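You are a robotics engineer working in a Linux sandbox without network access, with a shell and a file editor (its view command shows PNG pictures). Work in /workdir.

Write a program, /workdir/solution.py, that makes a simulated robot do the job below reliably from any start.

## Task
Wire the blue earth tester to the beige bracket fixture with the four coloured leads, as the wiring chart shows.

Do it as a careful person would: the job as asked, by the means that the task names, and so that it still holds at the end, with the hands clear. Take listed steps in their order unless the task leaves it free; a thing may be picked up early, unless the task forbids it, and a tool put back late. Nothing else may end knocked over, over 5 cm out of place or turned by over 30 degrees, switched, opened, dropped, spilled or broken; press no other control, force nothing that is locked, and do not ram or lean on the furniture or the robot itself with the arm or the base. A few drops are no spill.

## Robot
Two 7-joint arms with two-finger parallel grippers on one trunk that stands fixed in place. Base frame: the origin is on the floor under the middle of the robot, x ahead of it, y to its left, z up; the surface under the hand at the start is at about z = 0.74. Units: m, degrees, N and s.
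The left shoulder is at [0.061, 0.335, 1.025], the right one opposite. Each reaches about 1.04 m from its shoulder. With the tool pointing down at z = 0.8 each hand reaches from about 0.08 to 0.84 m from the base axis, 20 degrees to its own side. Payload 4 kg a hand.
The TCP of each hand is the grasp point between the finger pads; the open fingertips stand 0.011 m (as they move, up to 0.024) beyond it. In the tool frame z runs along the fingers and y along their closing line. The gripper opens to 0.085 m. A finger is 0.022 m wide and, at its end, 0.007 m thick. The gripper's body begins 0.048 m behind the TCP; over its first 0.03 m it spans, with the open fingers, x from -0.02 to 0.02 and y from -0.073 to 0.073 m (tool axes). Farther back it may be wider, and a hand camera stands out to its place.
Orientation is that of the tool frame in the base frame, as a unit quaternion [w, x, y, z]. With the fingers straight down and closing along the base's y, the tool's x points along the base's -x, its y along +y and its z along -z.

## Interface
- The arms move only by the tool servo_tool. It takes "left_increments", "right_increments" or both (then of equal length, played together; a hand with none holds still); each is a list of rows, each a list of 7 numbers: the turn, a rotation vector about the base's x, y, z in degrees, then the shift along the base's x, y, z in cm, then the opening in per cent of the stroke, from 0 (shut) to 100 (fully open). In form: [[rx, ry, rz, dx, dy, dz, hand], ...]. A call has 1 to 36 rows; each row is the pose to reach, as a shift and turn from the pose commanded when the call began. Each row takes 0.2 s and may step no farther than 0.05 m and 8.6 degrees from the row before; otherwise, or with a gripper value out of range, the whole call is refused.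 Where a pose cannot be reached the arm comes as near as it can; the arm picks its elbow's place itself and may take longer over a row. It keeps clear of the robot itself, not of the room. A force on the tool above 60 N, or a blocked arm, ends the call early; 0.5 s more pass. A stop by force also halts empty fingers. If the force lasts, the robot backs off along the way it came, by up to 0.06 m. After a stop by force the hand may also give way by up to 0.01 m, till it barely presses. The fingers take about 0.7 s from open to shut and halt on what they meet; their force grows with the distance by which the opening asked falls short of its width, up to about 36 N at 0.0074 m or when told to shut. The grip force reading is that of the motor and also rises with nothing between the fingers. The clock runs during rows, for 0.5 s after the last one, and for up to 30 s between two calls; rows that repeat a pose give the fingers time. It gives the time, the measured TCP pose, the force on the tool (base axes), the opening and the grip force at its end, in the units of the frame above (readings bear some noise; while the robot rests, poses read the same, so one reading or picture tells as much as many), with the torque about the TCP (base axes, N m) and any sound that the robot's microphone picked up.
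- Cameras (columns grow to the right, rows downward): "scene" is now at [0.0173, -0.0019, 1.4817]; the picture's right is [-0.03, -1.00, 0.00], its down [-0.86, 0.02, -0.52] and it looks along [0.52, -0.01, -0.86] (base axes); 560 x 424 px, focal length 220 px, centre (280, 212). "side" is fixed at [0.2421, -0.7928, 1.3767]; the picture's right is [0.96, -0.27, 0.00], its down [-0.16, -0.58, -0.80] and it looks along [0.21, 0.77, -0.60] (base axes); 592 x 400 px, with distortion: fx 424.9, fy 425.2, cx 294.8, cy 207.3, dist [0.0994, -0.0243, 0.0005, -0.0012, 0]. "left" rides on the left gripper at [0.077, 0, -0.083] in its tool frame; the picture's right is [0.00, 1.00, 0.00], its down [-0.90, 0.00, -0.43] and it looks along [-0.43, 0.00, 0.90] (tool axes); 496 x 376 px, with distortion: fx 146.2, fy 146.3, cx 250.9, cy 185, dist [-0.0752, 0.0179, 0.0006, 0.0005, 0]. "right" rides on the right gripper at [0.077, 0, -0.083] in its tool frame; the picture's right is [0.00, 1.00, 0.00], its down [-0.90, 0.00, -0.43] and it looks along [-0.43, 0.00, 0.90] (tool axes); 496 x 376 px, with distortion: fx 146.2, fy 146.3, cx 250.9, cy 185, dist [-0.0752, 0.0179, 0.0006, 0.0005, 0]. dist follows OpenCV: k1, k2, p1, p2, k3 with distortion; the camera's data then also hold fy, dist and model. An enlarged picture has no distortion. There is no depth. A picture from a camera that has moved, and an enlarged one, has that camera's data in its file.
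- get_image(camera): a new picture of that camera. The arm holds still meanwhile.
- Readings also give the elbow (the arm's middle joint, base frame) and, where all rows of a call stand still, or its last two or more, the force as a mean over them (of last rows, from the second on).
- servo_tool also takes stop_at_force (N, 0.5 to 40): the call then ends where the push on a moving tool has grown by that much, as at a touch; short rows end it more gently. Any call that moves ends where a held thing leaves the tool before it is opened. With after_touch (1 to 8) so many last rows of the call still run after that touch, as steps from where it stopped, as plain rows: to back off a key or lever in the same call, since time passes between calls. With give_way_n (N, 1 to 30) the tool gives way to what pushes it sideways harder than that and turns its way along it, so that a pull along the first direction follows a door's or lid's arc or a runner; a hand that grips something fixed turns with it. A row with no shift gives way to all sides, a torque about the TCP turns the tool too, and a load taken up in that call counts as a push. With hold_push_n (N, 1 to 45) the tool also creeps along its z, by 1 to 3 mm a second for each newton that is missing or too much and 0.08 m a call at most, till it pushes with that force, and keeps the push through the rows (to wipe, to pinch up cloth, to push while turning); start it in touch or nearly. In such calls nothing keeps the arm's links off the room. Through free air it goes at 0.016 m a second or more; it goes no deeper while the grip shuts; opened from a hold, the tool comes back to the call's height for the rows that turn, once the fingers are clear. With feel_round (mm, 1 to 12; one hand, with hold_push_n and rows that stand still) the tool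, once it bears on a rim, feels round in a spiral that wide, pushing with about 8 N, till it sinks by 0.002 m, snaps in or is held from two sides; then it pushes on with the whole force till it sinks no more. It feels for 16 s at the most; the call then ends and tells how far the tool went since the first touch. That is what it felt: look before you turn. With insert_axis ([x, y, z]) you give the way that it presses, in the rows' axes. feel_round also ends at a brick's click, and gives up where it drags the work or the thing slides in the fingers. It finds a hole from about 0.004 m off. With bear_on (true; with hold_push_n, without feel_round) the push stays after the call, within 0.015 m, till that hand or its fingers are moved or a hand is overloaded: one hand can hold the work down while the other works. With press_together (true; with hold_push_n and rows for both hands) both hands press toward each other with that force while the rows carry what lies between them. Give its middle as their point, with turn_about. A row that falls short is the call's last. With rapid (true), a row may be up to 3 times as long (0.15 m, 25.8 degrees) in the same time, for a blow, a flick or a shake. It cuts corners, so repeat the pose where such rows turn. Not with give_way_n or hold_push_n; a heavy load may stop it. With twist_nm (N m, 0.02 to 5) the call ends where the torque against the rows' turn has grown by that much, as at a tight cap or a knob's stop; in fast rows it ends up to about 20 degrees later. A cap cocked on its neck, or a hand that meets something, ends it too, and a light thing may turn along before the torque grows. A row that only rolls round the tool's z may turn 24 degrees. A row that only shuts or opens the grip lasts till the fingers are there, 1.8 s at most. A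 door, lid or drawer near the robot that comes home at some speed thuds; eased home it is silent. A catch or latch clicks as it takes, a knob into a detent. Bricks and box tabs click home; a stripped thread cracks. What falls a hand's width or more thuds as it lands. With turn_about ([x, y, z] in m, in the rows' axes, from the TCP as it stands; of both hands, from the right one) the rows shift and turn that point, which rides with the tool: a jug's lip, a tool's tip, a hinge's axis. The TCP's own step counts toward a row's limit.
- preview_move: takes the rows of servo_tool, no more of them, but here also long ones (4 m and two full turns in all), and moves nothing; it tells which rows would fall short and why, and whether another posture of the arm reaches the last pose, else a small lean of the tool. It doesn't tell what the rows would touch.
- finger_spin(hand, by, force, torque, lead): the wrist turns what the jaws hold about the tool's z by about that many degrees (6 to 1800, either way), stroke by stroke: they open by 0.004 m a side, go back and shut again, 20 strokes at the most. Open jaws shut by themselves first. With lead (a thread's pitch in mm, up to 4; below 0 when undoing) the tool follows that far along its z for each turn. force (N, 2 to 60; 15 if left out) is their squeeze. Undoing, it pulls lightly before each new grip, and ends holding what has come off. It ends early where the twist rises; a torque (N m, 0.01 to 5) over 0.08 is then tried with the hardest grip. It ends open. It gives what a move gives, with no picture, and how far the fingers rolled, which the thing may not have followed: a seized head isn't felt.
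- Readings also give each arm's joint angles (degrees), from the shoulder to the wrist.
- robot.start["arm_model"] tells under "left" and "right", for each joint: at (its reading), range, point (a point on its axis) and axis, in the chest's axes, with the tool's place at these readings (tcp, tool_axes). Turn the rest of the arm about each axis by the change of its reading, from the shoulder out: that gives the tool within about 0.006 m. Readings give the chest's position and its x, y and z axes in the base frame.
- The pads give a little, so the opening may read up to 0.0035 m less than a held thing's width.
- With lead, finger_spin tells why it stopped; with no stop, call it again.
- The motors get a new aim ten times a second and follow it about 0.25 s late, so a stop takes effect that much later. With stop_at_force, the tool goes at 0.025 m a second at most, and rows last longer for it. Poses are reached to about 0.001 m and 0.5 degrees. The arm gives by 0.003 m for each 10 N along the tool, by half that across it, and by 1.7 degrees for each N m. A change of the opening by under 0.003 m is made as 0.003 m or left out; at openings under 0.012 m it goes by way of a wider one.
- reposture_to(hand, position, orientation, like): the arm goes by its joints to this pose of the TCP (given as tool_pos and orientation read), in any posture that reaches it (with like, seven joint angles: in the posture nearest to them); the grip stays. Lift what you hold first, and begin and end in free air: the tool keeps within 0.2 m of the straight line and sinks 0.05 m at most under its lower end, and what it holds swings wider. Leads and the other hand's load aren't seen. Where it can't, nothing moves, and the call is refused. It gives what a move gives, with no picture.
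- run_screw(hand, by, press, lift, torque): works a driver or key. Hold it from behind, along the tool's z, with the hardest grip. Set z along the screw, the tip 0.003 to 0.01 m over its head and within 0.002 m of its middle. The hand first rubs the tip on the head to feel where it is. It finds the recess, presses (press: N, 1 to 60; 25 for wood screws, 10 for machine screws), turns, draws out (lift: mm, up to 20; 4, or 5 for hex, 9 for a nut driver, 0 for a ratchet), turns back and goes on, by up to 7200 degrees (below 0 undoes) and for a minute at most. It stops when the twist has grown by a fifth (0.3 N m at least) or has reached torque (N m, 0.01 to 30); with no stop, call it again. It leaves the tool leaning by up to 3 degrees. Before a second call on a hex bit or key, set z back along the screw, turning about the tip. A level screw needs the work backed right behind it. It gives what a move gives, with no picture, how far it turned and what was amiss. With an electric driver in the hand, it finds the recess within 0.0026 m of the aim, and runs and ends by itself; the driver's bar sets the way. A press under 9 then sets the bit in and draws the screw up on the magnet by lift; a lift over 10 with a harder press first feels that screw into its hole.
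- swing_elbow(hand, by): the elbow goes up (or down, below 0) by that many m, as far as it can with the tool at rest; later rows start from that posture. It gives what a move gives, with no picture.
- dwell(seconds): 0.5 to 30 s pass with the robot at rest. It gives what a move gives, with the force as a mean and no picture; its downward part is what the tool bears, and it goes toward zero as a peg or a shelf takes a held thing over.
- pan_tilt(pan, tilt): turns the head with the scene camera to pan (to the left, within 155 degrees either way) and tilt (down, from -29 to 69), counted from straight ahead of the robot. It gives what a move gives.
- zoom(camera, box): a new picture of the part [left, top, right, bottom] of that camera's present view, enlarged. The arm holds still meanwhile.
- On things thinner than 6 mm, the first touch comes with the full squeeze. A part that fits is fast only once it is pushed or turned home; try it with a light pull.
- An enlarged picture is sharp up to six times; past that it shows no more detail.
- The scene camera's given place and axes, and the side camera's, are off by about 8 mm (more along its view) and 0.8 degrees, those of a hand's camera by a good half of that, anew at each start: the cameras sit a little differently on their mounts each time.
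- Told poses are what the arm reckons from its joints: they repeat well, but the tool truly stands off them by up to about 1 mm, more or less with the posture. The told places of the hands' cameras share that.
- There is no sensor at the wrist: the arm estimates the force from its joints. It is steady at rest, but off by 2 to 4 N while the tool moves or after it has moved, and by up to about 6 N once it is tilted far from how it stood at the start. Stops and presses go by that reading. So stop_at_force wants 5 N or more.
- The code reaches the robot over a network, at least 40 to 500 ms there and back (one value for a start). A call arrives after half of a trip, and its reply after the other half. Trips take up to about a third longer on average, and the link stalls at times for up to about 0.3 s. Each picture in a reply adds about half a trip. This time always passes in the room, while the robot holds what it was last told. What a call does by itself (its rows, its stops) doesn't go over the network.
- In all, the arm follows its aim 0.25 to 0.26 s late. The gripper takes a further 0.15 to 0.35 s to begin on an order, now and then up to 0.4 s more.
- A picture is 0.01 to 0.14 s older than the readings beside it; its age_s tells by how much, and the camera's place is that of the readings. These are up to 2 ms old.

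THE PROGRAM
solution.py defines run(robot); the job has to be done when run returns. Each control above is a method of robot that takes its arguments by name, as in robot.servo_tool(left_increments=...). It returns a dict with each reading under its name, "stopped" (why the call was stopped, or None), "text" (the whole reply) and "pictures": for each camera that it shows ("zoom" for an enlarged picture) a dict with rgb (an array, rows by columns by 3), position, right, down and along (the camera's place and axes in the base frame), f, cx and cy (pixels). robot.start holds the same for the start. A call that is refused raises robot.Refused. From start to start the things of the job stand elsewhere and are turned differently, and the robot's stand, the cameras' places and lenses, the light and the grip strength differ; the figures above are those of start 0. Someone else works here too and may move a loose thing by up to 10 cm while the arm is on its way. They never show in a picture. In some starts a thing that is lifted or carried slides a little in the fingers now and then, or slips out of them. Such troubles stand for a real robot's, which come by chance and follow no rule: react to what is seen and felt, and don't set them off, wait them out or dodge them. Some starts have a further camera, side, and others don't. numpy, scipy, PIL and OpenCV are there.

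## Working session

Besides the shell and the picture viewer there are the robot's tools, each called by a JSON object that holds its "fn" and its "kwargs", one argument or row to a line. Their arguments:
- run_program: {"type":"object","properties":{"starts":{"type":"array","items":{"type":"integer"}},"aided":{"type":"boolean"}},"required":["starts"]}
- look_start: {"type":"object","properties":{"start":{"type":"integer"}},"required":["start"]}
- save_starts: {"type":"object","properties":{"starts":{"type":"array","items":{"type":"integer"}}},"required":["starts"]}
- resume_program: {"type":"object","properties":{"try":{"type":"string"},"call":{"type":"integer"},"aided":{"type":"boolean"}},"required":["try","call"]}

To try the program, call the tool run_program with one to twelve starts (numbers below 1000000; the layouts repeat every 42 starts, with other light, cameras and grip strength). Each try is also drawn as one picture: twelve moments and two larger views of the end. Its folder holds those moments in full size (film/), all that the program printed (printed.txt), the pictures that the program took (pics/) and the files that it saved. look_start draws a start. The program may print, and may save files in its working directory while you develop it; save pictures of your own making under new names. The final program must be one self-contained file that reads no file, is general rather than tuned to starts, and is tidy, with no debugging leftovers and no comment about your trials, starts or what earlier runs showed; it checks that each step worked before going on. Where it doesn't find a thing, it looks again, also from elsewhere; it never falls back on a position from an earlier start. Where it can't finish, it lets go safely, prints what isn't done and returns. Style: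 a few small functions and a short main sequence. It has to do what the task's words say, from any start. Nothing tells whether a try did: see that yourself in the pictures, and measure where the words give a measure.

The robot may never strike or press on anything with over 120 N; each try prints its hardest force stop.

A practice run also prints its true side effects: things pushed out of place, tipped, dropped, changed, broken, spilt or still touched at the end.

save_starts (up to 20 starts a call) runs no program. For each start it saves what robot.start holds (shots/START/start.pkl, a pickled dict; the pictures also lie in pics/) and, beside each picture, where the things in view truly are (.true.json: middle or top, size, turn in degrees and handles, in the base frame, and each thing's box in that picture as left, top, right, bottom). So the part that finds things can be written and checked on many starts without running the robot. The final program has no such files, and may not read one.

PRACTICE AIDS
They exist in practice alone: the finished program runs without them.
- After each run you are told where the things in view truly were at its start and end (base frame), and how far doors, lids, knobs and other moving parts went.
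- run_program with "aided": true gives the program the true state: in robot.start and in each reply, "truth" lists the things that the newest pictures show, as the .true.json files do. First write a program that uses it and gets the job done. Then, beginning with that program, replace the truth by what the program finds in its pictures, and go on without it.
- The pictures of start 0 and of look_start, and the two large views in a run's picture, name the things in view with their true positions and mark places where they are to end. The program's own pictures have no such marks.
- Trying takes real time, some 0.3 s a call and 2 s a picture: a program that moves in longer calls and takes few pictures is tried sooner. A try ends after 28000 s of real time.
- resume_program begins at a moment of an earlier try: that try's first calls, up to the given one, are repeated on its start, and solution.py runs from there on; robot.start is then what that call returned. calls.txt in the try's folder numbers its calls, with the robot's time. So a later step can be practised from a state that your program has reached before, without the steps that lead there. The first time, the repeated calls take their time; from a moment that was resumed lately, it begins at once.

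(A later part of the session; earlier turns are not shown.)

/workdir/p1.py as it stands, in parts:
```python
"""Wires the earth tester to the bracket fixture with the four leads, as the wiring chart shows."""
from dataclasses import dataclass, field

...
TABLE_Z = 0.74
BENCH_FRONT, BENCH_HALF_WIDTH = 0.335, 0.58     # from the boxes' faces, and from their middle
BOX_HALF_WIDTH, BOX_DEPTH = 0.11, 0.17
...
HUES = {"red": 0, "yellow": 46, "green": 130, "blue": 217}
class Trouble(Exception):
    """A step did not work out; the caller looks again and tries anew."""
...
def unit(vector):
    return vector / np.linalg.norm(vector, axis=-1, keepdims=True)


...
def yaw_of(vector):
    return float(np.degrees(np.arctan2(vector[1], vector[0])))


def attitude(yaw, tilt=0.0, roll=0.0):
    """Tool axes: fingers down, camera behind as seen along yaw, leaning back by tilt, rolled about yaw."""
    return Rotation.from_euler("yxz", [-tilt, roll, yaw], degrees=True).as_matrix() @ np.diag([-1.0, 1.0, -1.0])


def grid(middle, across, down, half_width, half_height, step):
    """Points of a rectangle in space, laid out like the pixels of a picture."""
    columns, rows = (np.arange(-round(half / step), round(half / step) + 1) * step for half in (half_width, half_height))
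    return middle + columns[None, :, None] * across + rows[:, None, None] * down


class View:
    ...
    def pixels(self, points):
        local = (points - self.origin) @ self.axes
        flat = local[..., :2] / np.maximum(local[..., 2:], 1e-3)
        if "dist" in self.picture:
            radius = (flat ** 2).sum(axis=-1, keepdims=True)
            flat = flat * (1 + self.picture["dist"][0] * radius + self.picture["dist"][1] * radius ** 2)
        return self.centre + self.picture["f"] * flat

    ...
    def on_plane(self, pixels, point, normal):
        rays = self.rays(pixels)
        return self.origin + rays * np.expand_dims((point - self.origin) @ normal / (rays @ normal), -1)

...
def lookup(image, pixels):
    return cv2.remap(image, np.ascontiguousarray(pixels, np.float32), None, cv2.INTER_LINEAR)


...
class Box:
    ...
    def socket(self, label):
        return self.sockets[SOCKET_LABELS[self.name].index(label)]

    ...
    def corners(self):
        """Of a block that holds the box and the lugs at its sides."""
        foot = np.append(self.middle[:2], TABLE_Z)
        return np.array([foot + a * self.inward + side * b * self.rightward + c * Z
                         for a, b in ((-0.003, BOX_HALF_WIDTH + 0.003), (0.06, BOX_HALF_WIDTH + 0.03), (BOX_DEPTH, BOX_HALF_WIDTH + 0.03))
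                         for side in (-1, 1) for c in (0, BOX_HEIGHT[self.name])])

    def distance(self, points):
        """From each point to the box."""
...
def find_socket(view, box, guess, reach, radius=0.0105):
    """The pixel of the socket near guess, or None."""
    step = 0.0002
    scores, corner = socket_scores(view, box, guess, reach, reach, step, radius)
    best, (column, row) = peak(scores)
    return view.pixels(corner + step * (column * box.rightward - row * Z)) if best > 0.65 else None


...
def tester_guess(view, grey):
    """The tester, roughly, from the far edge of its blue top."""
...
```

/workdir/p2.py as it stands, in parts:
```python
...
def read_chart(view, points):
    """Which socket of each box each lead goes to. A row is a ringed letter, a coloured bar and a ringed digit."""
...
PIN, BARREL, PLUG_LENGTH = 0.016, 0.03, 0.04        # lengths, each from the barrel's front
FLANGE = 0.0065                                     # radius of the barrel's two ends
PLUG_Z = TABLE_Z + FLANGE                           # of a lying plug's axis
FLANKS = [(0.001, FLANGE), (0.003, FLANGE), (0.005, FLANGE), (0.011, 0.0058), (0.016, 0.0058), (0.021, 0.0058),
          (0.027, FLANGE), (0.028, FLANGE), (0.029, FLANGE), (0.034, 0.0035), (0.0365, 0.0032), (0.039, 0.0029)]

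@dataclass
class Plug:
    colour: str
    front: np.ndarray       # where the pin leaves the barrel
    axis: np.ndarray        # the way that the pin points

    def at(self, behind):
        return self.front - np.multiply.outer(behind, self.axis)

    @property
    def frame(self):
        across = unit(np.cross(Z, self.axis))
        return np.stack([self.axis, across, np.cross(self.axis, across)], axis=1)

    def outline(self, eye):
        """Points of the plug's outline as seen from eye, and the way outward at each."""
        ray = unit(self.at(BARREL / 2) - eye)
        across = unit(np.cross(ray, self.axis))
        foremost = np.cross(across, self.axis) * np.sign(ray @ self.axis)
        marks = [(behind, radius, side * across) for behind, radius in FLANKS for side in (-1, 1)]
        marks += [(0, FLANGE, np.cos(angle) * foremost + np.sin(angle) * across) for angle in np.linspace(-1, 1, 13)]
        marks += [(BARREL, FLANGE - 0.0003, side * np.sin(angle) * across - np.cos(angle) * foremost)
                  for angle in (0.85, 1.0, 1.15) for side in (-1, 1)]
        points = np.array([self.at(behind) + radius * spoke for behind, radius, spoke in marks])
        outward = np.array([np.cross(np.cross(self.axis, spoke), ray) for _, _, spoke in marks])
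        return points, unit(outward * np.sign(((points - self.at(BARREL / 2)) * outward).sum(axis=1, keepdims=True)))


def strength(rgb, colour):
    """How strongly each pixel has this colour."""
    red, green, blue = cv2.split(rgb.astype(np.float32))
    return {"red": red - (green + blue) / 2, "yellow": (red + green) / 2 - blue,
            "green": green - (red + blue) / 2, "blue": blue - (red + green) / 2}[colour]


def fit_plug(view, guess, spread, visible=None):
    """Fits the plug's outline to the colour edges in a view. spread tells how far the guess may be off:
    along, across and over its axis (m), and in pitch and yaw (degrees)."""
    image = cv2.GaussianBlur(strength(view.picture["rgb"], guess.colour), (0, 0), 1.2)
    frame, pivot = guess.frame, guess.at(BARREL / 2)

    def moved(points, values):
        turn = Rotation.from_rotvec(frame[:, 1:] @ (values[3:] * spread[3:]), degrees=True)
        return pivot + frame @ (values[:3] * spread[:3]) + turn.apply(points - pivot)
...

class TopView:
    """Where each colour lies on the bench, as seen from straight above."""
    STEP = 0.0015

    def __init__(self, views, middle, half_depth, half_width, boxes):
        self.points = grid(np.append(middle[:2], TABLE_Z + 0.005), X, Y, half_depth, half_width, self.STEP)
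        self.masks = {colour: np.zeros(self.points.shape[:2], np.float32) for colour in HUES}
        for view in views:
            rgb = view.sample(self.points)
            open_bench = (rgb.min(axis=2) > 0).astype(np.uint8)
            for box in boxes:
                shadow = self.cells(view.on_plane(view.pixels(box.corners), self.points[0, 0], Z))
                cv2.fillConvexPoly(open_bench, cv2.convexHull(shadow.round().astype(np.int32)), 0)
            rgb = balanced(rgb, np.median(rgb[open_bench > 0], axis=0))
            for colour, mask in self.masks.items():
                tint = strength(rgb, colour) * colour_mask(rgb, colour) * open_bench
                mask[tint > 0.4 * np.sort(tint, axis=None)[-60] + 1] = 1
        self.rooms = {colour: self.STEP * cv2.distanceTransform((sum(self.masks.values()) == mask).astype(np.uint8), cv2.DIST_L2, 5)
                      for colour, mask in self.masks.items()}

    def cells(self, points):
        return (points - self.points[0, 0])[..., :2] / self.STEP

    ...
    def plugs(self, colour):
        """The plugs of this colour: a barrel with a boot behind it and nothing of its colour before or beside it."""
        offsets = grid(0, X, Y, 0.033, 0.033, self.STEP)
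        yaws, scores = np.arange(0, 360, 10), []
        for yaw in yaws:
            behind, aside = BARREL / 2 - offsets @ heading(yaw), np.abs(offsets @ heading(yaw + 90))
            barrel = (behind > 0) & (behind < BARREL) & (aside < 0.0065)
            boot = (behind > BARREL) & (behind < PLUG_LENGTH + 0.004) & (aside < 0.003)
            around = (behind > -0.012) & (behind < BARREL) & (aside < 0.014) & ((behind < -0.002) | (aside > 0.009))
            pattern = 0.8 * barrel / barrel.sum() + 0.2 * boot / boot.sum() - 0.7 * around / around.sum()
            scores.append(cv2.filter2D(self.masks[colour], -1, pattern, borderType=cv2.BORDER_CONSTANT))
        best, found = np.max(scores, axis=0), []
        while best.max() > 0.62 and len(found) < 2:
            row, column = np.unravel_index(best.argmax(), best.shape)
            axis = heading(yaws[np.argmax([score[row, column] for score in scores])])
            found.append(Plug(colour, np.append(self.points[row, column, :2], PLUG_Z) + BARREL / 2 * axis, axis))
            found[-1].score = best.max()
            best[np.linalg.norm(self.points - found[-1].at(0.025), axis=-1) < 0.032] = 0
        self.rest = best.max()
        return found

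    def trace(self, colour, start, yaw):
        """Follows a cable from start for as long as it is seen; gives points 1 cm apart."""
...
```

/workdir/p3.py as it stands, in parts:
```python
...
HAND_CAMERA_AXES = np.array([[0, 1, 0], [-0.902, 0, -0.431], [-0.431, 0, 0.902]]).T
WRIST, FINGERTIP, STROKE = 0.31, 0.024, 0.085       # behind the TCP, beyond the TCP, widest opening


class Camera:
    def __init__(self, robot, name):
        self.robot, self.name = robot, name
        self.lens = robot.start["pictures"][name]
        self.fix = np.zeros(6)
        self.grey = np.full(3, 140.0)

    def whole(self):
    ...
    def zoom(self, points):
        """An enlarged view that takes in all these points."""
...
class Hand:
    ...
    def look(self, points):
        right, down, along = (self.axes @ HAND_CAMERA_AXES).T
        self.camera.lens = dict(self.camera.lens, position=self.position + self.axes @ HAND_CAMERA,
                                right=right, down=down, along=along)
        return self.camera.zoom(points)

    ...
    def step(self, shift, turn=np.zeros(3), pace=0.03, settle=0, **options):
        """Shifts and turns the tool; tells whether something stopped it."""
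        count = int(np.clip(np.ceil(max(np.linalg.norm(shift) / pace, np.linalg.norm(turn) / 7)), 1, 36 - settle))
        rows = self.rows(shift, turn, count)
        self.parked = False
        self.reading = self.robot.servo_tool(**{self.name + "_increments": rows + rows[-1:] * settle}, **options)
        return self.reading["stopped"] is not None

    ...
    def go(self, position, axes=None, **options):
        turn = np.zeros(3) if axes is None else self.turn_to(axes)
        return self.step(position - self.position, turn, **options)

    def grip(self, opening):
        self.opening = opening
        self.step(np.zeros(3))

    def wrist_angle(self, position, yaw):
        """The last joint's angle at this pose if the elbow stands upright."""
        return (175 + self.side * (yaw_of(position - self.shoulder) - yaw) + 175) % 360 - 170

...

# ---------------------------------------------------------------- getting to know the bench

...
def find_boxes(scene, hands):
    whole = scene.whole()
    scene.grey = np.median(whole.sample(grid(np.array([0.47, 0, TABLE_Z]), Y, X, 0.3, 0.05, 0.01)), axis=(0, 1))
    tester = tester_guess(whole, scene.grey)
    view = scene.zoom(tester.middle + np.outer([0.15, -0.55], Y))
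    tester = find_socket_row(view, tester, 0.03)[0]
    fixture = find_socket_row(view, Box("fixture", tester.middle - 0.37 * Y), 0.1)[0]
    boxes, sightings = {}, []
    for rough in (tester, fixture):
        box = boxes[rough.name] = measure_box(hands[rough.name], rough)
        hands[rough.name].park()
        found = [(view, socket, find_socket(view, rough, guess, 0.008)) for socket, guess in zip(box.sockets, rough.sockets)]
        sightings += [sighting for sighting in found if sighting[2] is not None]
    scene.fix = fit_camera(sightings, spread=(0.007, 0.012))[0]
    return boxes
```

```bash
cd /workdir; python3 - <<'E'
s=open('p2.py').read()
a=s.index('@dataclass\nclass Plug');b=s.index('def strength')
s=s[:a]+'''@dataclass
class Plug:
    colour: str
    front: np.ndarray       # where the pin leaves the barrel
    axis: np.ndarray        # the way that the pin points
    seen: bool = True       # else it is only guessed from where its cable vanishes

    def at(self, behind):
        return self.front - np.multiply.outer(behind, self.axis)

    def moved(self, turn, shift):
        return Plug(self.colour, turn @ self.front + shift, turn @ self.axis)

    @property
    def bounds(self):
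        """Corners of a block that holds the barrel and the boot."""
        return grid(self.at(np.array([0, PLUG_LENGTH]))[:, None, None], np.cross(Z, self.axis), Z, 0.008, 0.008, 0.008).reshape(-1, 3)

    def outline(self, eye, held):
        """Points of the outline as seen from eye, but for what fingers hide, and the way outward at each."""
        ray = unit(self.at(BARREL / 2) - eye)
        across = unit(np.cross(ray, self.axis))
        foremost = np.cross(across, self.axis) * np.sign(ray @ self.axis)
        marks = [(behind, radius, side * across) for behind, radius in FLANKS[6 * held:] for side in (-1, 1)]
        marks += [(0, FLANGE, np.cos(angle) * foremost + np.sin(angle) * across) for angle in np.linspace(-0.85, 0.85, 11)]
        marks += [(BARREL, FLANGE - 0.0003, side * np.sin(angle) * across - np.cos(angle) * foremost)
                  for angle in (0.85, 1.0, 1.15) for side in (-1, 1)]
        points = np.array([self.at(behind) + radius * spoke for behind, radius, spoke in marks])
        outward = np.array([np.cross(np.cross(self.axis, spoke), ray) for _, _, spoke in marks])
        return points, unit(outward * np.sign(((points - self.at(BARREL / 2)) * outward).sum(axis=1, keepdims=True)))


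'''+s[b:]
a=s.index('def fit_plug');b=s.index('class TopView')
s=s[:a]+'''def fit_plug(view, guess, spread, held=False):
    """Fits a plug's outline to the colour edges in a view; gives the plug and the share of its outline that fits.

    spread tells how far the guess may be off: along, across and over its axis (m), in pitch and in yaw (degrees).
    """
    image = cv2.GaussianBlur(strength(view.picture["rgb"], guess.colour), (0, 0), 1.2)
    points, outward = guess.outline(view.origin, held)
    pivot, across = guess.at(BARREL / 2), unit(np.cross(Z, guess.axis))
    frame = np.stack([guess.axis, across, np.cross(guess.axis, across)], axis=1)
    scale = view.picture["f"] / np.linalg.norm(pivot - view.origin)

    def motion(values):
        turn = Rotation.from_rotvec(frame[:, 1:] @ (values * spread)[3:], degrees=True).as_matrix()
        return turn, pivot - turn @ pivot + frame @ (values * spread)[:3]

    def placed(values):
        turn, shift = motion(values)
        return points @ turn.T + shift

    def gaps(values):
        return ((view.pixels(placed(values)) - edges) * normals).sum(axis=1) / scale

    values = np.zeros(5)
    for reach in (0.005, 0.004, 0.002, 0.001):
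        steps = np.arange(-reach, reach, 0.00005)
        lines = view.pixels(placed(values)[:, None] + steps[:, None] * outward[:, None])
        falls = -np.gradient(lookup(image, lines), axis=1)
        best = range(len(lines)), (falls * (1 - 0.5 * (steps / reach) ** 2)).argmax(axis=1)
        edges, normals, weights = lines[best], unit(lines[:, -1] - lines[:, 0]), np.clip(falls[best] / 2, 0, 1)
        values = least_squares(lambda values: np.r_[weights * gaps(values) / (0.15 * reach), values], values, loss="cauchy").x
    return guess.moved(*motion(values)), float(np.mean(weights * (np.abs(gaps(values)) < 0.0004)))


'''+s[b:]
s=s.replace("half_width, boxes):","half_width, solids):")
s=s.replace('''            for box in boxes:
                shadow = self.cells(view.on_plane(view.pixels(box.corners), self.points[0, 0], Z))
                cv2.fillConvexPoly(open_bench, cv2.convexHull(shadow.round().astype(np.int32)), 0)
''','''            for corners in solids:
                shadow = view.origin + (corners - view.origin) * (view.origin[2] - self.points[0, 0, 2]) / np.maximum(view.origin[2] - corners[:, 2:], 0.01)
                cv2.fillConvexPoly(open_bench, cv2.convexHull(self.cells(shadow).round().astype(np.int32)), 0)
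''')
s=s.replace("            found[-1].score = best.max()\n","").replace("        self.rest = best.max()\n","")
s=s.replace("best.max() > 0.62","best.max() > 0.66")
open('p2.py','w').write(s)

s=open('p3.py').read()
s=s.replace('''WRIST, FINGERTIP, STROKE = 0.31, 0.024, 0.085       # behind the TCP, beyond the TCP, widest opening
''','''HAND_BLOCKS = [((-0.011, 0.011), 0.02, (-0.02, 0.024)), ((-0.02, 0.02), 0.045, (-0.045, -0.02)),    # x range, half y, z range
               ((-0.02, 0.02), 0.066, (-0.095, -0.045)), ((-0.056, 0.105), 0.045, (-0.17, -0.085))]
HAND_SHAPE = np.array([(x, y, z) for xs, half, zs in HAND_BLOCKS
                       for x in np.linspace(*xs, 7) for y in np.linspace(-half, half, 9) for z in np.linspace(*zs, 3)])
WRIST, FINGERTIP, STROKE = 0.31, 0.024, 0.085       # behind the TCP, beyond the TCP, widest opening
TRAVEL_Z = 0.96                                     # the TCP's height from which the hand clears the boxes
''')
s=s.replace("        self.grey = np.full(3, 140.0)\n","")
a=s.index('    def wrist_angle');b=s.index('# ---------------------------------------------------------------- getting')
s=s[:a]+'''    def stretch(self, position, axes):
        return np.linalg.norm(position - WRIST * axes[:, 2] - self.shoulder)

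    def outward(self, axes):
        """How far the hand is turned from straight ahead toward its own side."""
        return (self.side * yaw_of(-axes[:, 0]) + 90) % 360 - 90

    def wrist_angle(self, position, axes):
        """The last joint's angle at this pose if the elbow stands upright."""
        return 180 + self.side * yaw_of(position - self.shoulder) - self.outward(axes)

    def reaches(self, position, axes):
        return 0.26 < self.stretch(position, axes) < 0.715 and -150 < self.wrist_angle(position, axes) < 185

    def travel(self, position, axes):
        """Goes by way of free air to a pose, in a posture from which the hand can turn to face the boxes."""
        if self.position[2] < TRAVEL_Z - 0.01:
            self.go(np.append(self.position[:2], TRAVEL_Z))
        above = np.append(position[:2], max(position[2], TRAVEL_Z))
        like = [-self.side * yaw_of(above - self.shoulder), 25, 0, 95, 0, 60, min(self.wrist_angle(above, axes), 170)]
        self.reading = self.robot.reposture_to(hand=self.name, position=above.tolist(), like=like,
                                               orientation=np.roll(Rotation.from_matrix(axes).as_quat(), 1).tolist())
        self.parked = False
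        if position[2] < TRAVEL_Z:
            self.go(position, axes)

    def park(self):
        """Takes the hand out of the scene camera's way."""
        if not self.parked:
            self.travel(np.array([0.23, 0.70 * self.side, 1.08]), attitude(100 * self.side))
            self.parked = True


'''+s[b:]
s=s.replace('''    scene.grey = np.median(''','''    grey = np.median(''').replace("tester_guess(whole, scene.grey)","tester_guess(whole, grey)")
s=s.replace('''        return self.reading["stopped"] is not None''','''        if self.reading["stopped"]: print("      stop:", self.reading["stopped"][:110])  # DEBUG
        return self.reading["stopped"] is not None''')
open('p3.py','w').write(s)
E
cat > p4.py <<'E'


class Bench:
    """What is known of the job: the boxes, the chart and the plugs that are home."""

    def __init__(self, robot):
        self.robot = robot
        self.scene = Camera(robot, "scene")
        self.hands = {"tester": Hand(robot, "left"), "fixture": Hand(robot, "right")}
        self.boxes, self.chart, self.seated = {}, {}, set()

    def get_to_know(self, pan, tilt):
        self.park()
        self.robot.pan_tilt(pan=pan, tilt=tilt)
        self.boxes = find_boxes(self.scene, self.hands)
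        board = grid(self.middle + 0.2 * X + 0.18 * Z, -Y, -Z, 0.16, 0.085, 0.001)
        self.chart = read_chart(self.scene.zoom(board), board)

    def park(self):
        for hand in self.hands.values():
            hand.park()

    @property
    def middle(self):
        return np.mean([box.middle for box in self.boxes.values()], axis=0)

    def home(self, colour, name):
        """A lead's plug as it sits in its socket of that box."""
        return Plug(colour, self.boxes[name].socket(self.chart[colour, name]), self.boxes[name].inward)

    @property
    def solids(self):
        return [box.corners for box in self.boxes.values()] + [self.home(*end).bounds for end in self.seated]

    def survey(self, also_by_hand=False):
        """The leads as the head sees them, and if asked as the hands see them from above."""
        middle = np.append(self.middle[:2] + [(BOX_DEPTH - BENCH_FRONT) / 2, 0], TABLE_Z)
        depth, half = (BOX_DEPTH + BENCH_FRONT) / 2 + 0.01, BENCH_HALF_WIDTH / 2
        views = []
        self.park()
        for hand in self.hands.values():
            area = grid(middle + hand.side * (half - 0.02) * Y, X, Y, depth, half + 0.02, 0.01)
            views.append(self.scene.zoom(area))
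            if also_by_hand:
                hand.travel(np.array([min(middle[0], 0.55), middle[1] + hand.side * half, 1.05]), attitude(30 * hand.side))
                views.append(hand.look(area))
                hand.park()
        return TopView(views, middle, depth, BENCH_HALF_WIDTH, self.solids)

    def clearance(self, position, axes):
        """From the hand at this pose to the boxes."""
        return min(box.distance(position + HAND_SHAPE @ axes.T).min() for box in self.boxes.values())

    def can_grasp(self, hand, top, colour, position, axes, margin=0.0):
        """Whether the hand gets there, clear of the boxes and the plugs in them, with no other lead under its fingers."""
        prints = grid(position + FINGERTIP * axes[:, 2], axes[:, 0], axes[:, 1], 0.01, 0.016, 0.005).reshape(-1, 3)
        return (hand.reaches(position, axes) and hand.reaches(np.append(position[:2], TRAVEL_Z), axes)
                and top.room(colour, prints) > 0.004 + margin and self.clearance(position, axes) > 0.005 + margin
                and all(np.linalg.norm((self.home(*end).at(0.035) - position)[:2]) > 0.05 + margin for end in self.seated))

    def can_connect(self, hand, top, plug, margin=0.0):
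        position, axes = grasp_pose(plug)
        return plug.seen and -40 < hand.outward(axes) < 165 and self.can_grasp(hand, top, plug.colour, position, axes, margin)


# ---------------------------------------------------------------- taking and carrying

TILT = 10               # the hand leans back from the boxes by this much
GRASP_BEHIND, GRASP_DEPTH = 0.017, 0.02         # the pads' middle from the barrel's front; the plug's axis from the TCP
OPEN, HOVER, LIFT = 0.022, 0.035, 0.065
CARRY_FORCE = 12


def grasp_pose(plug):
    axes = attitude(yaw_of(plug.axis), TILT)
    return plug.at(GRASP_BEHIND) - GRASP_DEPTH * axes[:, 2], axes


def look_down(bench, hand, position, axes):
    """Hovers over a grasp and looks at what lies there now."""
    hand.grip(OPEN)
    hand.travel(position + HOVER * Z, axes)
    spot = position + FINGERTIP * axes[:, 2]
    view = hand.look(grid(spot, axes[:, 0], axes[:, 1], 0.035, 0.035, 0.035))
    return view, TopView([view], spot, 0.06, 0.06, bench.solids)


def close_on(hand, least, most):
    hand.grip(0)
    print("      width", hand.width, hand.reading[hand.name + "_gripper_force"])  # DEBUG
    if not least < hand.width < most:
        raise Trouble(f"the fingers shut to {hand.width * 1000:.1f} mm")


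def take_plug(bench, hand, plug):
    """Takes a lying plug by its barrel; gives the plug in tool axes."""
    view, top = look_down(bench, hand, *grasp_pose(plug))
    found = top.plugs(plug.colour)
    if not found:
        raise Trouble(f"the {plug.colour} plug isn't where it was seen")
    print("      scene-hand", ((found[0].front - plug.front) * 1000).round(1), round(yaw_of(found[0].axis) - yaw_of(plug.axis)))  # DEBUG
    plug, share = fit_plug(view, found[0], np.array([0.004, 0.004, 0.0015, 4, 8]))
    print("      fit", plug.front.round(4), plug.axis.round(3), round(share, 2))  # DEBUG
    if share < 0.5 or not bench.can_connect(hand, top, plug):
        raise Trouble(f"the {plug.colour} plug doesn't lie free")
    position, axes = grasp_pose(plug)
    position[2] += PLUG_Z - plug.at(GRASP_BEHIND)[2]
    hand.go(position + 0.015 * Z, axes, settle=1)
    if hand.go(position, axes, pace=0.003, stop_at_force=8) and hand.position[2] > position[2] + 0.0015:
        raise Trouble("the fingers met something on their way down")
    close_on(hand, 0.0105, 0.0145)
    return plug.moved(hand.axes.T, -hand.axes.T @ hand.position)


def carry(hand, *poses):
    width = hand.width
    for position, axes in poses:
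        if hand.go(position, axes, stop_at_force=CARRY_FORCE) or hand.width < 0.6 * width:
            raise Trouble("the lead caught on something or slipped out")


def set_down(hand, position, axes):
    """Lays what the hand holds down at this pose, or on what is in the way there."""
    if hand.width > 0.0015:
        hand.go(np.append(position[:2], max(hand.position[2], position[2] + LIFT)), axes, stop_at_force=CARRY_FORCE)
        hand.step((position[2] - hand.position[2]) * Z, pace=0.004, stop_at_force=6)
    let_go(hand)


def let_go(hand):
    hand.grip(OPEN)
    hand.step(-HOVER * hand.axes[:, 2])


# ---------------------------------------------------------------- plugging in

STAND_OFF = 0.012       # of the pin's tip from the face while it is aimed
SEARCH = [(0, 0), (0, 0.0012), (0, -0.0012), (0.0012, 0), (-0.0012, 0)]     # across and up, where the pin is tried


def plugging_axes(hand, home):
    """The hand's attitude at a socket, rolled toward its shoulder as far as its reach asks for."""
    for roll in range(0, 41, 5):
        axes = attitude(yaw_of(home.axis), TILT, roll * np.sign(home.front[1] - hand.shoulder[1]))
        if hand.stretch(home.front - GRASP_DEPTH * axes[:, 2], axes) < 0.715:
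            break
    return axes


def pose_for(held, tip, home, axes):
    """The tool pose near axes that has the held plug's tip there, in line with the socket."""
    axes = Rotation.from_rotvec(np.cross(axes @ held.axis, home.axis)).as_matrix() @ axes
    return tip - axes @ held.at(-PIN), axes


def tip_of(hand, held):
    return hand.position + hand.axes @ held.at(-PIN)


def look_at_held(hand, held):
    """Finds how the plug sits in the fingers now."""
    guess = held.moved(hand.axes, hand.position)
    view = hand.look(guess.at(np.array([-PIN - 0.025, PLUG_LENGTH + 0.006])))
    plug, share = fit_plug(view, guess, np.array([0.003, 0.002, 0.002, 6, 3]), held=True)
    held = plug.moved(hand.axes.T, -hand.axes.T @ hand.position)
    print("      held", (held.front * 1000).round(1), np.degrees(held.axis[1:]).round(1), round(share, 2), hand.width)  # DEBUG
    if share < 0.55:
        raise Trouble(f"the {held.colour} plug has shifted in the fingers")
    return view, held


def aim(bench, hand, held, box, home, axes):
    """Finds the socket's mouth as the held pin has to take it: its bearing by sight, its distance by a touch on its rim."""
    hand.go(*pose_for(held, home.front - STAND_OFF * home.axis, home, axes), settle=2)
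    view, held = look_at_held(hand, held)
    if bench.clearance(*pose_for(held, home.at(-PIN), home, axes)) < 0.001:
        raise Trouble(f"the {held.colour} plug sits too deep in the fingers")
    pixel = find_socket(view, box, home.front, 0.003, radius=0.005)
    mouth = home.front if pixel is None else view.on_plane(pixel, home.front, home.axis)
    hand.go(*pose_for(held, mouth + 0.005 * Z - 0.005 * home.axis, home, axes), settle=1)
    if not hand.step(0.011 * home.axis, pace=0.0007, stop_at_force=5):
        raise Trouble("the pin didn't meet the box")
    ray = mouth - view.origin
    beyond = (tip_of(hand, held) - mouth) @ home.axis
    print("      socket", None if pixel is None else ((mouth - home.front) * 1000).round(1), "touch", round(beyond * 1000, 1), hand.reading[hand.name + "_ft_force"])  # DEBUG
    hand.step(-0.003 * home.axis)
    return held, mouth + ray * beyond / (ray @ home.axis)


def push_home(hand, held, mouth, home):
    """Pushes ever harder while the pin is in the hole; tells whether it snapped in."""
    for force in (8, 18, 26, 33, 40):
        depth = (tip_of(hand, held) - mouth) @ home.axis
        hand.step((PIN + 0.00016 * force + 0.002 - depth) * home.axis, pace=0.001, stop_at_force=force)
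        offset = tip_of(hand, held) - mouth
        print("      push", force, (offset * 1000).round(1), hand.reading[hand.name + "_ft_force"], "snap" in hand.reading["text"])  # DEBUG
        if "snap" in hand.reading["text"]:
            return True
        if offset @ home.axis < 0.0025:
            break
    return False


def insert(bench, hand, held, box, home, axes):
    for across, up in SEARCH:
        held, mouth = aim(bench, hand, held, box, home, axes)
        hand.go(*pose_for(held, mouth + across * box.rightward + up * Z - 0.002 * home.axis, home, axes), settle=3)
        if push_home(hand, held, mouth, home):
            return
        hand.step((home.front - tip_of(hand, held)) @ home.axis * home.axis - 0.006 * home.axis, pace=0.003)
    raise Trouble(f"the {held.colour} plug didn't go in")


def is_home(hand, home):
    """Whether the hand's camera shows the plug in its socket, with its barrel against the face."""
    plug, share = fit_plug(hand.look(home.bounds), home, np.array([0.004, 0.002, 0.001, 2, 2]))
    print("      home?", ((plug.front - home.front) * 1000).round(1), np.degrees(plug.axis[1:]).round(1), round(share, 2))  # DEBUG
    return share > 0.45 and np.linalg.norm(plug.front - home.front) < 0.003


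def connect(bench, plug, name):
    hand, box, home = bench.hands[name], bench.boxes[name], bench.home(plug.colour, name)
    held = take_plug(bench, hand, plug)
    start, axes = (hand.position, hand.axes), plugging_axes(hand, home)
    lifted = start[0] + LIFT * Z
    drawn_back = lifted - max(0, 0.09 - (box.middle - lifted) @ box.inward) * box.inward
    before, above = (pose_for(held, home.front - back * home.axis + 0.028 * Z, home, axes) for back in (0.055, STAND_OFF))
    try:
        carry(hand, (lifted, None), (drawn_back, None), before)
        held = look_at_held(hand, held)[1]
        carry(hand, above)
        insert(bench, hand, held, box, home, axes)
    except Trouble:
        if hand.width > 0.0015 and box.distance(hand.position) < 0.06:
            hand.step(0.03 * (Z - box.inward), stop_at_force=CARRY_FORCE)
        set_down(hand, *start)
        raise
    let_go(hand)
    bench.seated.add((plug.colour, name))
    is_home(hand, home)  # DEBUG


# ---------------------------------------------------------------- laying an end where it can be taken

def cable_pose(point, yaw):
    return np.append(point[:2], TABLE_Z + FINGERTIP + 0.0005), attitude(yaw)


def better_place(bench, top, plug, name, hand, start, slack):
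    """Where to take a cable grasp so that the plug comes to lie free and within its hand's reach."""
    anchors = [bench.home(*end).at(PLUG_LENGTH) for end in bench.seated if end[0] == plug.colour]
    owner, choices = bench.hands[name], []
    for angle in range(-160, 161, 20):
        turn = Rotation.from_euler("z", angle, degrees=True).as_matrix()
        if 20 < owner.outward(attitude(yaw_of(turn @ plug.axis))) < 125:
            for shift in grid(0, X, Y, 0.21, 0.21, 0.03).reshape(-1, 3):
                laid = plug.moved(turn, start[0] + shift - turn @ start[0])
                room = top.room(plug.colour, laid.at(np.linspace(-0.01, 0.06, 8)))
                ahead = bench.middle[0] - laid.at(GRASP_BEHIND)[0]
                cost = np.linalg.norm(shift) + 0.001 * abs(angle) + 6 * max(0, 0.045 - room) + 3 * max(0, 0.12 - ahead)
                if ahead < BENCH_FRONT - 0.06 and np.linalg.norm(shift) > 0.04:
                    choices.append((cost + np.random.uniform(0, 0.03), laid, start[0] + shift, turn @ start[1]))
    for _, laid, position, axes in sorted(choices, key=lambda choice: choice[0]):
        way = [(start[0] + part * (position - start[0]) + LIFT * Z, start[1]) for part in (0.25, 0.5, 0.75)]
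        if (all(np.linalg.norm(position - anchor) < max(slack, np.linalg.norm(start[0] - anchor)) for anchor in anchors)
                and abs(hand.outward(axes) - hand.outward(start[1])) < 170
                and bench.can_connect(owner, top, laid, 0.008) and bench.can_grasp(hand, top, plug.colour, position, axes)
                and all(bench.clearance(*pose) > 0.005 and hand.stretch(*pose) > 0.25 for pose in way)):
            return position, axes
    return None


def plan_laying(bench, top, plug, name):
    """A hand, a grasp on the cable as near the plug as there is room, and the place to take it to."""
    path = top.trace(plug.colour, plug.at(PLUG_LENGTH), yaw_of(-plug.axis))
    hands = sorted(bench.hands.values(), key=lambda hand: hand is not bench.hands[name])
    for k in range(2, len(path) - 10):
        for hand in hands:
            for along in (path[k - 1] - path[k + 1], path[k + 1] - path[k - 1]):
                start = cable_pose(path[k], yaw_of(along))
                if bench.can_grasp(hand, top, plug.colour, *start, margin=0.004):
                    end = better_place(bench, top, plug, name, hand, start, 0.01 * (len(path) - k) - 0.06)
                    if end:
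                        print("      lay", hand.name, k, start[0].round(3), round(yaw_of(along)), end[0].round(3), round(yaw_of(-end[1][:, 0])))  # DEBUG
                        return hand, start, end
    raise Trouble(f"the {plug.colour} lead has no free stretch to take it by")


def take_cable(bench, hand, colour, position, axes):
    top = look_down(bench, hand, position, axes)[1]
    offsets = (top.points[top.masks[colour] > 0] - position) @ axes
    beside = offsets[(np.abs(offsets[:, 0]) < 0.008) & (np.abs(offsets[:, 1]) < 0.02), 1]
    if len(beside) < 10:
        raise Trouble(f"the {colour} cable isn't where it was seen")
    position = position + np.median(beside) * axes[:, 1]
    if not bench.can_grasp(hand, top, colour, position, axes):
        raise Trouble(f"the {colour} cable doesn't lie free")
    hand.go(position + 0.012 * Z, axes, settle=1)
    hand.step(-0.016 * Z, pace=0.0015, stop_at_force=5)
    hand.step(0.001 * Z)
    close_on(hand, 0.002, 0.0055)


def lay_free(bench, top, plug, name):
    hand, start, end = plan_laying(bench, top, plug, name)
    take_cable(bench, hand, plug.colour, *start)
    try:
        carry(hand, (hand.position + LIFT * Z, None), (end[0] + LIFT * Z, end[1]))
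    finally:
        set_down(hand, np.append(hand.position[:2], end[0][2] + 0.003), hand.axes)


# ---------------------------------------------------------------- the job

def loose_ends(bench, top):
    """The plugs that are not home yet, each with the name of the box that it goes to."""
    ends = []
    for colour in HUES:
        names = [name for name in bench.boxes if (colour, name) not in bench.seated]
        plugs = top.plugs(colour)[:len(names)]
        known = plugs + [bench.home(*end) for end in bench.seated if end[0] == colour]
        if names and len(known) == 1:
            path = top.trace(colour, known[0].at(PLUG_LENGTH), yaw_of(-known[0].axis))
            if len(path) > 12:
                axis = unit(path[-2] - path[-5])
                plugs.append(Plug(colour, np.append(path[-2, :2], PLUG_Z) + PLUG_LENGTH * axis, axis, seen=False))
        if len(plugs) == len(names):
            ends += zip(sorted(plugs, key=lambda plug: -plug.front[1]), names)
    return ends


def next_end(bench, top, ends, tries):
    """A begun lead is finished first, then comes the one nearest the boxes, from the end that pulls the other along."""
    def rank(end):
        plug, name = end
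        lead = [other for other, _ in ends if other.colour == plug.colour]
        pull = max(np.linalg.norm(other.front - bench.home(plug.colour, name).front) for other in lead if other is not plug or len(lead) == 1)
        return (tries[plug.colour, name] // 4, len(lead), -np.mean([other.front[0] for other in lead]),
                not bench.can_connect(bench.hands[name], top, plug), -pull)
    return min(ends, key=rank)


def advance(bench, tries):
    """Looks over the bench and does the next thing: plugs an end in, or lays it where it can be taken."""
    top = bench.survey()
    if sum(plug.seen for plug, _ in loose_ends(bench, top)) < len(bench.chart) - len(bench.seated):
        top = bench.survey(also_by_hand=True)
    ends = loose_ends(bench, top)
    if not ends:
        raise Trouble("no loose plug is in sight")
    plug, name = next_end(bench, top, ends, tries)
    tries[plug.colour, name] += 1
    print("==", round(bench.hands[name].reading["t"]), plug.colour, name, tries[plug.colour, name], plug.front.round(3), round(yaw_of(plug.axis)), plug.seen, bench.can_connect(bench.hands[name], top, plug), len(ends))  # DEBUG
    if bench.can_connect(bench.hands[name], top, plug) and tries[plug.colour, name] % 3:
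        connect(bench, plug, name)
    else:
        lay_free(bench, top, plug, name)


def inspect(bench):
    """Looks at every plug that should be home, and strikes off those that aren't."""
    for name, hand in bench.hands.items():
        for colour in sorted(HUES, key=lambda colour: bench.chart[colour, name]):
            home = bench.home(colour, name)
            axes = plugging_axes(hand, home)
            pose = home.at(GRASP_BEHIND) - (GRASP_DEPTH + HOVER) * axes[:, 2], axes
            hand.travel(*pose) if hand.parked else hand.go(*pose)
            if not is_home(hand, home):
                bench.seated.discard((colour, name))
        hand.park()


def attempt(bench, action, *arguments):
    """Does one step; if it fails, tells why and frees the hands."""
    try:
        action(*arguments)
    except (Trouble, bench.robot.Refused) as trouble:
        print("Trying again:", trouble)
        for hand in bench.hands.values():
            if hand.opening == 0:
                let_go(hand)


def run(robot):
    bench, tries = Bench(robot), Counter()
    for pan, tilt in ((0, 52), (-12, 46), (12, 58)):
        if not bench.chart:
            attempt(bench, bench.get_to_know, pan, tilt)
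    print(bench.boxes, bench.chart, [hand.camera.fix.round(4) for hand in bench.hands.values()])  # DEBUG
    for _ in range(24):
        if len(bench.seated) < len(bench.chart):
            attempt(bench, advance, bench, tries)
            if len(bench.seated) == len(bench.chart):
                attempt(bench, inspect, bench)
    attempt(bench, bench.park)
    bench.survey()  # DEBUG
    undone = [f"{colour} to {label}" for (colour, name), label in bench.chart.items() if (colour, name) not in bench.seated]
    print("Not done: the boxes or the chart weren't made out." if not bench.chart else
          "Not done: " + ", ".join(undone) if undone else "All four leads are wired as the chart shows.")
E
sed -i 's/^from dataclasses import dataclass, field/from collections import Counter\nfrom dataclasses import dataclass/' p1.py
cat > build.sh <<'E'
#!/bin/bash
cd /workdir
cat p1.py p2.py p3.py p4.py > solution.py
if [ "$1" = final ]; then sed -i '/# DEBUG$/d' solution.py; fi
python3 -c "import solution" && wc -l solution.py
E
chmod +x build.sh; ./build.sh; python3 - <<'E'
import sys; sys.path.insert(0,'/workdir')
from solution import *
print(attitude(0,10,20)[:,2], Plug('red',np.zeros(3),X).bounds.shape)
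E
```

```text
958 solution.py
[ 0.17364818  0.33682409 -0.92541658] (18, 3)
```

{"fn": "run_program", "kwargs": {
  "starts": [0]
}}

```text
start 0: the program ran to its end; ended at 525 s after 279 calls; force stops 0; side effects: none; picture: runs/014_start0/film.png
truly, at the start (base frame, m): red test lead middle [0.315, -0.131, 0.743]; red plug middle [0.333, 0.122, 0.746], turned -20.0 degrees; red plug middle [0.333, -0.385, 0.746], turned -160.0 degrees; yellow test lead middle [0.447, -0.024, 0.742]; yellow plug middle [0.468, 0.279, 0.746], turned -20.0 degrees; yellow plug middle [0.463, -0.328, 0.746], turned -160.0 degrees; green test lead middle [0.227, -0.036, 0.743]; green plug middle [0.241, 0.168, 0.746], turned -19.0 degrees; green plug middle [0.25, -0.239, 0.746], turned -159.0 degrees; blue test lead middle [0.369, -0.1, 0.743]; blue plug middle [0.388, 0.154, 0.746], turned -20.0 degrees; blue plug middle [0.388, -0.354, 0.746], turned -160.0 degrees
truly, at the end (base frame, m): red test lead middle [0.444, -0.047, 0.772]; red plug middle [0.523, 0.153, 0.785], turned -90.0 degrees; red plug middle [0.523, -0.249, 0.785], turned -90.0 degrees; yellow test lead middle [0.417, -0.126, 0.758]; yellow plug middle [0.523, 0.101, 0.785], turned -90.0 degrees; yellow plug middle [0.522, -0.353, 0.785], turned -90.0 degrees; green test lead middle [0.43, -0.074, 0.769]; green plug middle [0.523, 0.049, 0.785], turned -90.0 degrees; green plug middle [0.523, -0.197, 0.785], turned -90.0 degrees; blue test lead middle [0.41, -0.146, 0.758]; blue plug middle [0.523, -0.003, 0.785], turned -90.0 degrees; blue plug middle [0.522, -0.301, 0.785], turned -90.0 degrees; ring gauge middle [0.275, -0.89, 0.751], turned -90.0 degrees; piercing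 punch middle [0.435, 0.856, 0.768], turned -90.0 degrees; piercing punch middle [0.435, 0.904, 0.768], turned -90.0 degrees
[-16.1  -1.4  23.2] [-0. 10.] 1.0 0.0123
      stop: stopped in row 14 (right hand): the force on the tool changed by as much as was asked; the commanded pose now 
      socket [ 0.  -0.2 -0.5] touch 0.7 [1.2, 0.5, -0.8]
      stop: stopped in row 17 (right hand): the force on the tool changed by as much as was asked; the commanded pose now 
      push 8 [ 9.8 -0.1  0.1] [-0.3, 0.9, -0.2] False
      push 18 [13.8  0.   0. ] [-12.6, 0.7, 4.4] False
      push 26 [16.  -0.2 -0.5] [-23.7, 0.4, 8.4] True
      home? [ 1.2 -0.2 -0.9] [ 0.3 -0.6] 1.0
== 333 green tester 1 [0.242 0.179 0.746] 70 True True 2
      scene-hand [5.6 6.3 0. ] 0
      fit [0.2452 0.1818 0.7461] [0.314 0.949 0.015] 0.99
      width 0.0123 36.0
      held [-16.   -0.1  21.9] [ 0.5 10.3] 0.99 0.0123
      held [-15.8  -0.4  23.4] [ 0.4 13. ] 0.98 0.0123
      stop: stopped in row 14 (left hand): the force on the tool changed by as much as was asked; the commanded pose now l
      socket [ 0.  -0.3  0.5] touch 1.5 [0.4, -1.0, -0.2]
      stop: stopped in row 17 (left hand): the force on the tool changed by as much as was asked; the commanded pose now l
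      push 8 [ 9.8 -0.3  1.4] [0.7, -0.1, 0.0] False
      push 18 [12.  -0.3  1.1] [-13.8, 2.1, 6.9] False
      push 26 [16.3 -0.4  0.3] [-23.9, 2.4, 7.9] True
      home? [ 0.8 -0.7  0. ] [ 0.2 -1.2] 1.0
== 386 green fixture 1 [ 0.242 -0.243  0.746] -110 True True 1
      scene-hand [-1.1  1.2  0. ] 0
      fit [ 0.2428 -0.2396  0.7454] [-0.323 -0.946  0.016] 1.0
      width 0.0123 35.8
      held [-16.8  -1.8  23.1] [-0.2 10.3] 0.99 0.0123
      held [-16.8  -1.5  23. ] [-0. 10.] 1.0 0.0123
      stop: stopped in row 14 (right hand): the force on the tool changed by as much as was asked; the commanded pose now 
      socket [ 0.  -0.3 -0.1] touch 0.9 [0.5, 0.7, -0.4]
      stop: stopped in row 19 (right hand): the force on the tool changed by as much as was asked; the commanded pose now 
      push 8 [11.4 -0.   0.2] [-0.1, 1.1, -0.7] False
      push 18 [16.1 -0.1 -0.1] [-8.7, 0.7, 2.7] True
      home? [ 1.1 -0.3 -0.8] [ 0.3 -0.7] 0.99
      home? [ 1.4 -0.7  0.2] [ 0.6 -0.9] 1.0
      home? [ 1.1 -0.8 -0.1] [ 0.3 -0.6] 1.0
      home? [ 0.7 -0.6 -0.2] [ 0.4 -0.4] 1.0
      home? [ 0.3 -0.4 -0.3] [ 0.2 -0.7] 1.0
      home? [ 1.4 -0.2 -1.3] [ 0.3 -0.3] 0.99
      home? [ 1.2 -0.1 -1.3] [ 0.1 -0.5] 1.0
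      home? [-0.  -0.3 -1.1] [ 0.2 -0.4] 1.0
      home? [-0.2 -0.2 -1.1] [-0.1 -0.3] 1.0
All four leads are wired as the chart shows.
```

View /workdir/runs/014_start0/film.png

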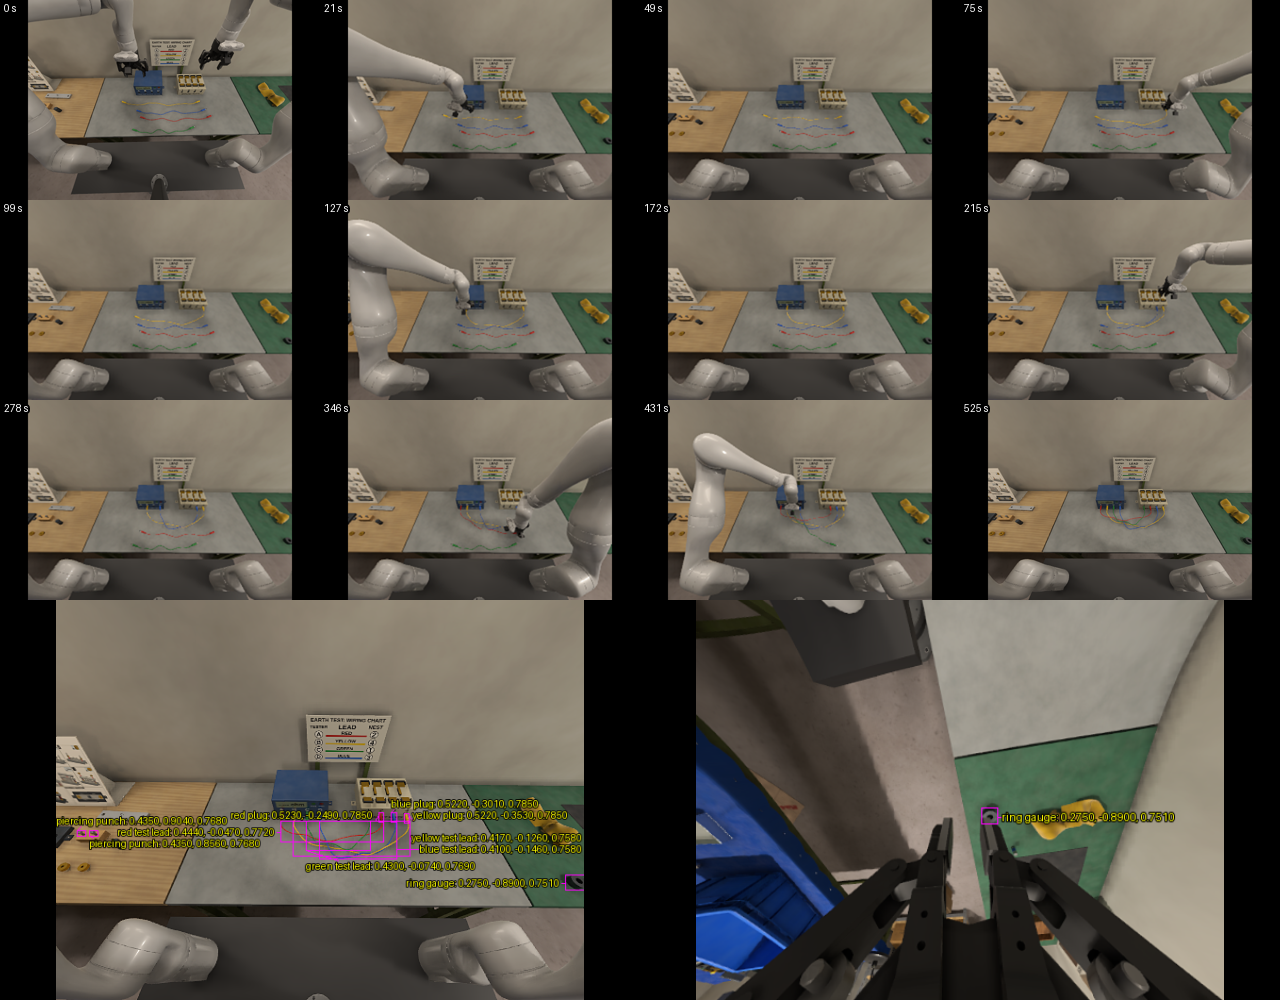

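```bash
cd /workdir; grep -v "stop: stopped in row.*force on the tool changed" runs/014_start0/printed.txt | cut -c1-200 | head -75
```

```text
{'tester': Box(name='tester', middle=array([0.53329863, 0.07538399, 0.7846708 ]), yaw=np.float64(0.2764092061191932)), 'fixture': Box(name='fixture', middle=array([ 0.53466465, -0.2761255 ,  0.7850326
== 49 yellow fixture 1 [ 0.469 -0.344  0.746] -70 True True 8
      scene-hand [-0.4 -1.8  0. ] 0
      fit [ 0.466  -0.3407  0.7453] [ 0.34  -0.94  -0.009] 1.0
      width 0.0123 36.4
      held [-16.8  -1.8  24. ] [-0.3 10.1] 1.0 0.0123
      held [-16.9  -1.5  23.5] [-0.2 10.1] 1.0 0.0123
      socket [ 0.  -0.2  0. ] touch 1.2 [-0.7, 1.0, -1.3]
      push 8 [11.3 -0.4 -0. ] [1.2, 1.9, -1.1] False
      push 18 [14.9 -0.5 -0. ] [-8.6, 1.5, 2.7] True
      home? [-0.2 -0.  -0.7] [ 0.2 -0.7] 1.0
== 31 yellow tester 1 [0.461 0.2   0.746] 70 True True 7
      scene-hand [2.6 3.3 0. ] 0
      fit [0.462  0.1985 0.7456] [0.361 0.933 0.011] 1.0
      width 0.0123 35.3
      held [-16.2  -0.   22.8] [ 0.6 10.1] 1.0 0.0123
      held [-16.   -0.2  22.6] [ 0.5 10. ] 1.0 0.0123
      socket [ 0.  -0.6  0.7] touch 1.9 [-1.7, -1.2, 0.1]
      push 8 [2.1 0.2 0.6] [0.4, -0.9, 0.2] False
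      held [-15.8  -0.   22.4] [ 0.4 10.6] 1.0 0.0123
      socket [ 0.  -0.2  1. ] touch 1.7 [-1.0, -0.7, 0.0]
      push 8 [ 6.2 -0.2  0.3] [1.6, -1.1, -0.9] False
      push 18 [10.9 -0.2  0.3] [-16.1, 0.3, 4.8] False
      push 26 [15.9 -0.5 -0.2] [-25.8, 1.4, 7.8] True
      home? [ 0.9 -0.6 -0.1] [ 0.3 -0.8] 1.0
== 98 blue fixture 1 [ 0.392 -0.369  0.746] -70 True True 6
      scene-hand [-0.4 -0.3  0. ] 0
      fit [ 0.3905 -0.3664  0.7457] [ 0.345 -0.939 -0.006] 1.0
      width 0.0123 36.4
      held [-15.6  -1.6  22.9] [-0.2 10.8] 1.0 0.0123
      held [-15.6  -1.6  23.1] [-0.3 10.3] 0.97 0.0123
      socket [ 0.  -0.4 -0.4] touch 0.6 [0.7, 1.4, -0.8]
      push 8 [10.  -0.2 -0.1] [0.4, 0.1, -0.5] False
      push 18 [11.8 -0.1  0.1] [-0.6, 0.2, 1.1] False
      push 26 [14.7 -0.2 -0.3] [-14.3, -0.2, 7.4] True
      home? [ 0.  -0.3 -1.1] [ 0.4 -0.5] 1.0
== 166 blue tester 1 [0.388 0.146 0.746] 70 True True 5
      scene-hand [2.6 4.8 0. ] 0
      fit [0.3878 0.1471 0.7459] [0.265 0.964 0.009] 1.0
      width 0.0123 35.4
      held [-16.2  -0.3  22.9] [0.6 9.6] 1.0 0.0123
      held [-15.8  -0.2  22.8] [ 0.4 10.4] 1.0 0.0123
      socket [ 0.  -0.4  0.3] touch 1.1 [0.2, -1.5, 0.0]
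      push 8 [10.3 -0.4  0.3] [-0.6, -0.5, 0.7] False
      push 18 [15.7  0.1  0.2] [-9.2, 1.6, 3.7] True
      home? [ 0.2 -0.6  0. ] [ 0.2 -0.8] 1.0
== 273 red tester 1 [0.335 0.134 0.746] 70 True True 4
      scene-hand [4.1 4.8 0. ] 0
      fit [0.3372 0.1354 0.7453] [0.335 0.942 0.023] 1.0
      width 0.0123 35.8
      held [-15.5  -0.5  23.3] [ 0.5 11.8] 1.0 0.0123
      held [-15.1  -0.   23.1] [ 0.3 12.9] 1.0 0.0123
      socket [ 0.  -0.5  1.2] touch 1.7 [-0.8, -0.3, -0.5]
      push 8 [9.7 0.1 0.1] [-0.1, -1.1, -0.5] False
      push 18 [11.3  0.2  0.1] [-0.5, -1.1, -0.7] False
      push 26 [11.4  0.2 -0. ] [-18.9, 1.1, 6.6] False
      push 33 [16.2 -0.2 -0.6] [-31.2, 2.3, 10.7] True
      home? [ 1.6 -0.7  0.4] [ 0.3 -0.6] 1.0
== 218 red fixture 1 [ 0.33  -0.286  0.746] -80 True True 3
      scene-hand [-0.2 -3.2  0. ] 0
      fit [ 0.328  -0.2841  0.746 ] [ 0.147 -0.989 -0.01 ] 1.0
      width 0.0123 35.6
      held [-15.7  -1.4  22.9] [-0.1 10.3] 1.0 0.0123
      held [-16.1  -1.4  23.2] [-0. 10.] 1.0 0.0123
      socket [ 0.  -0.2 -0.5] touch 0.7 [1.2, 0.5, -0.8]
      push 8 [ 9.8 -0.1  0.1] [-0.3, 0.9, -0.2] False
      push 18 [13.8  0.   0. ] [-12.6, 0.7, 4.4] False
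      push 26 [16.  -0.2 -0.5] [-23.7, 0.4, 8.4] True
      home? [ 1.2 -0.2 -0.9] [ 0.3 -0.6] 1.0
== 333 green tester 1 [0.242 0.179 0.746] 70 True True 2
      scene-hand [5.6 6.3 0. ] 0
      fit [0.2452 0.1818 0.7461] [0.314 0.949 0.015] 0.99
      width 0.0123 36.0
      held [-16.   -0.1  21.9] [ 0.5 10.3] 0.99 0.0123
      held [-15.8  -0.4  23.4] [ 0.4 13. ] 0.98 0.0123
```

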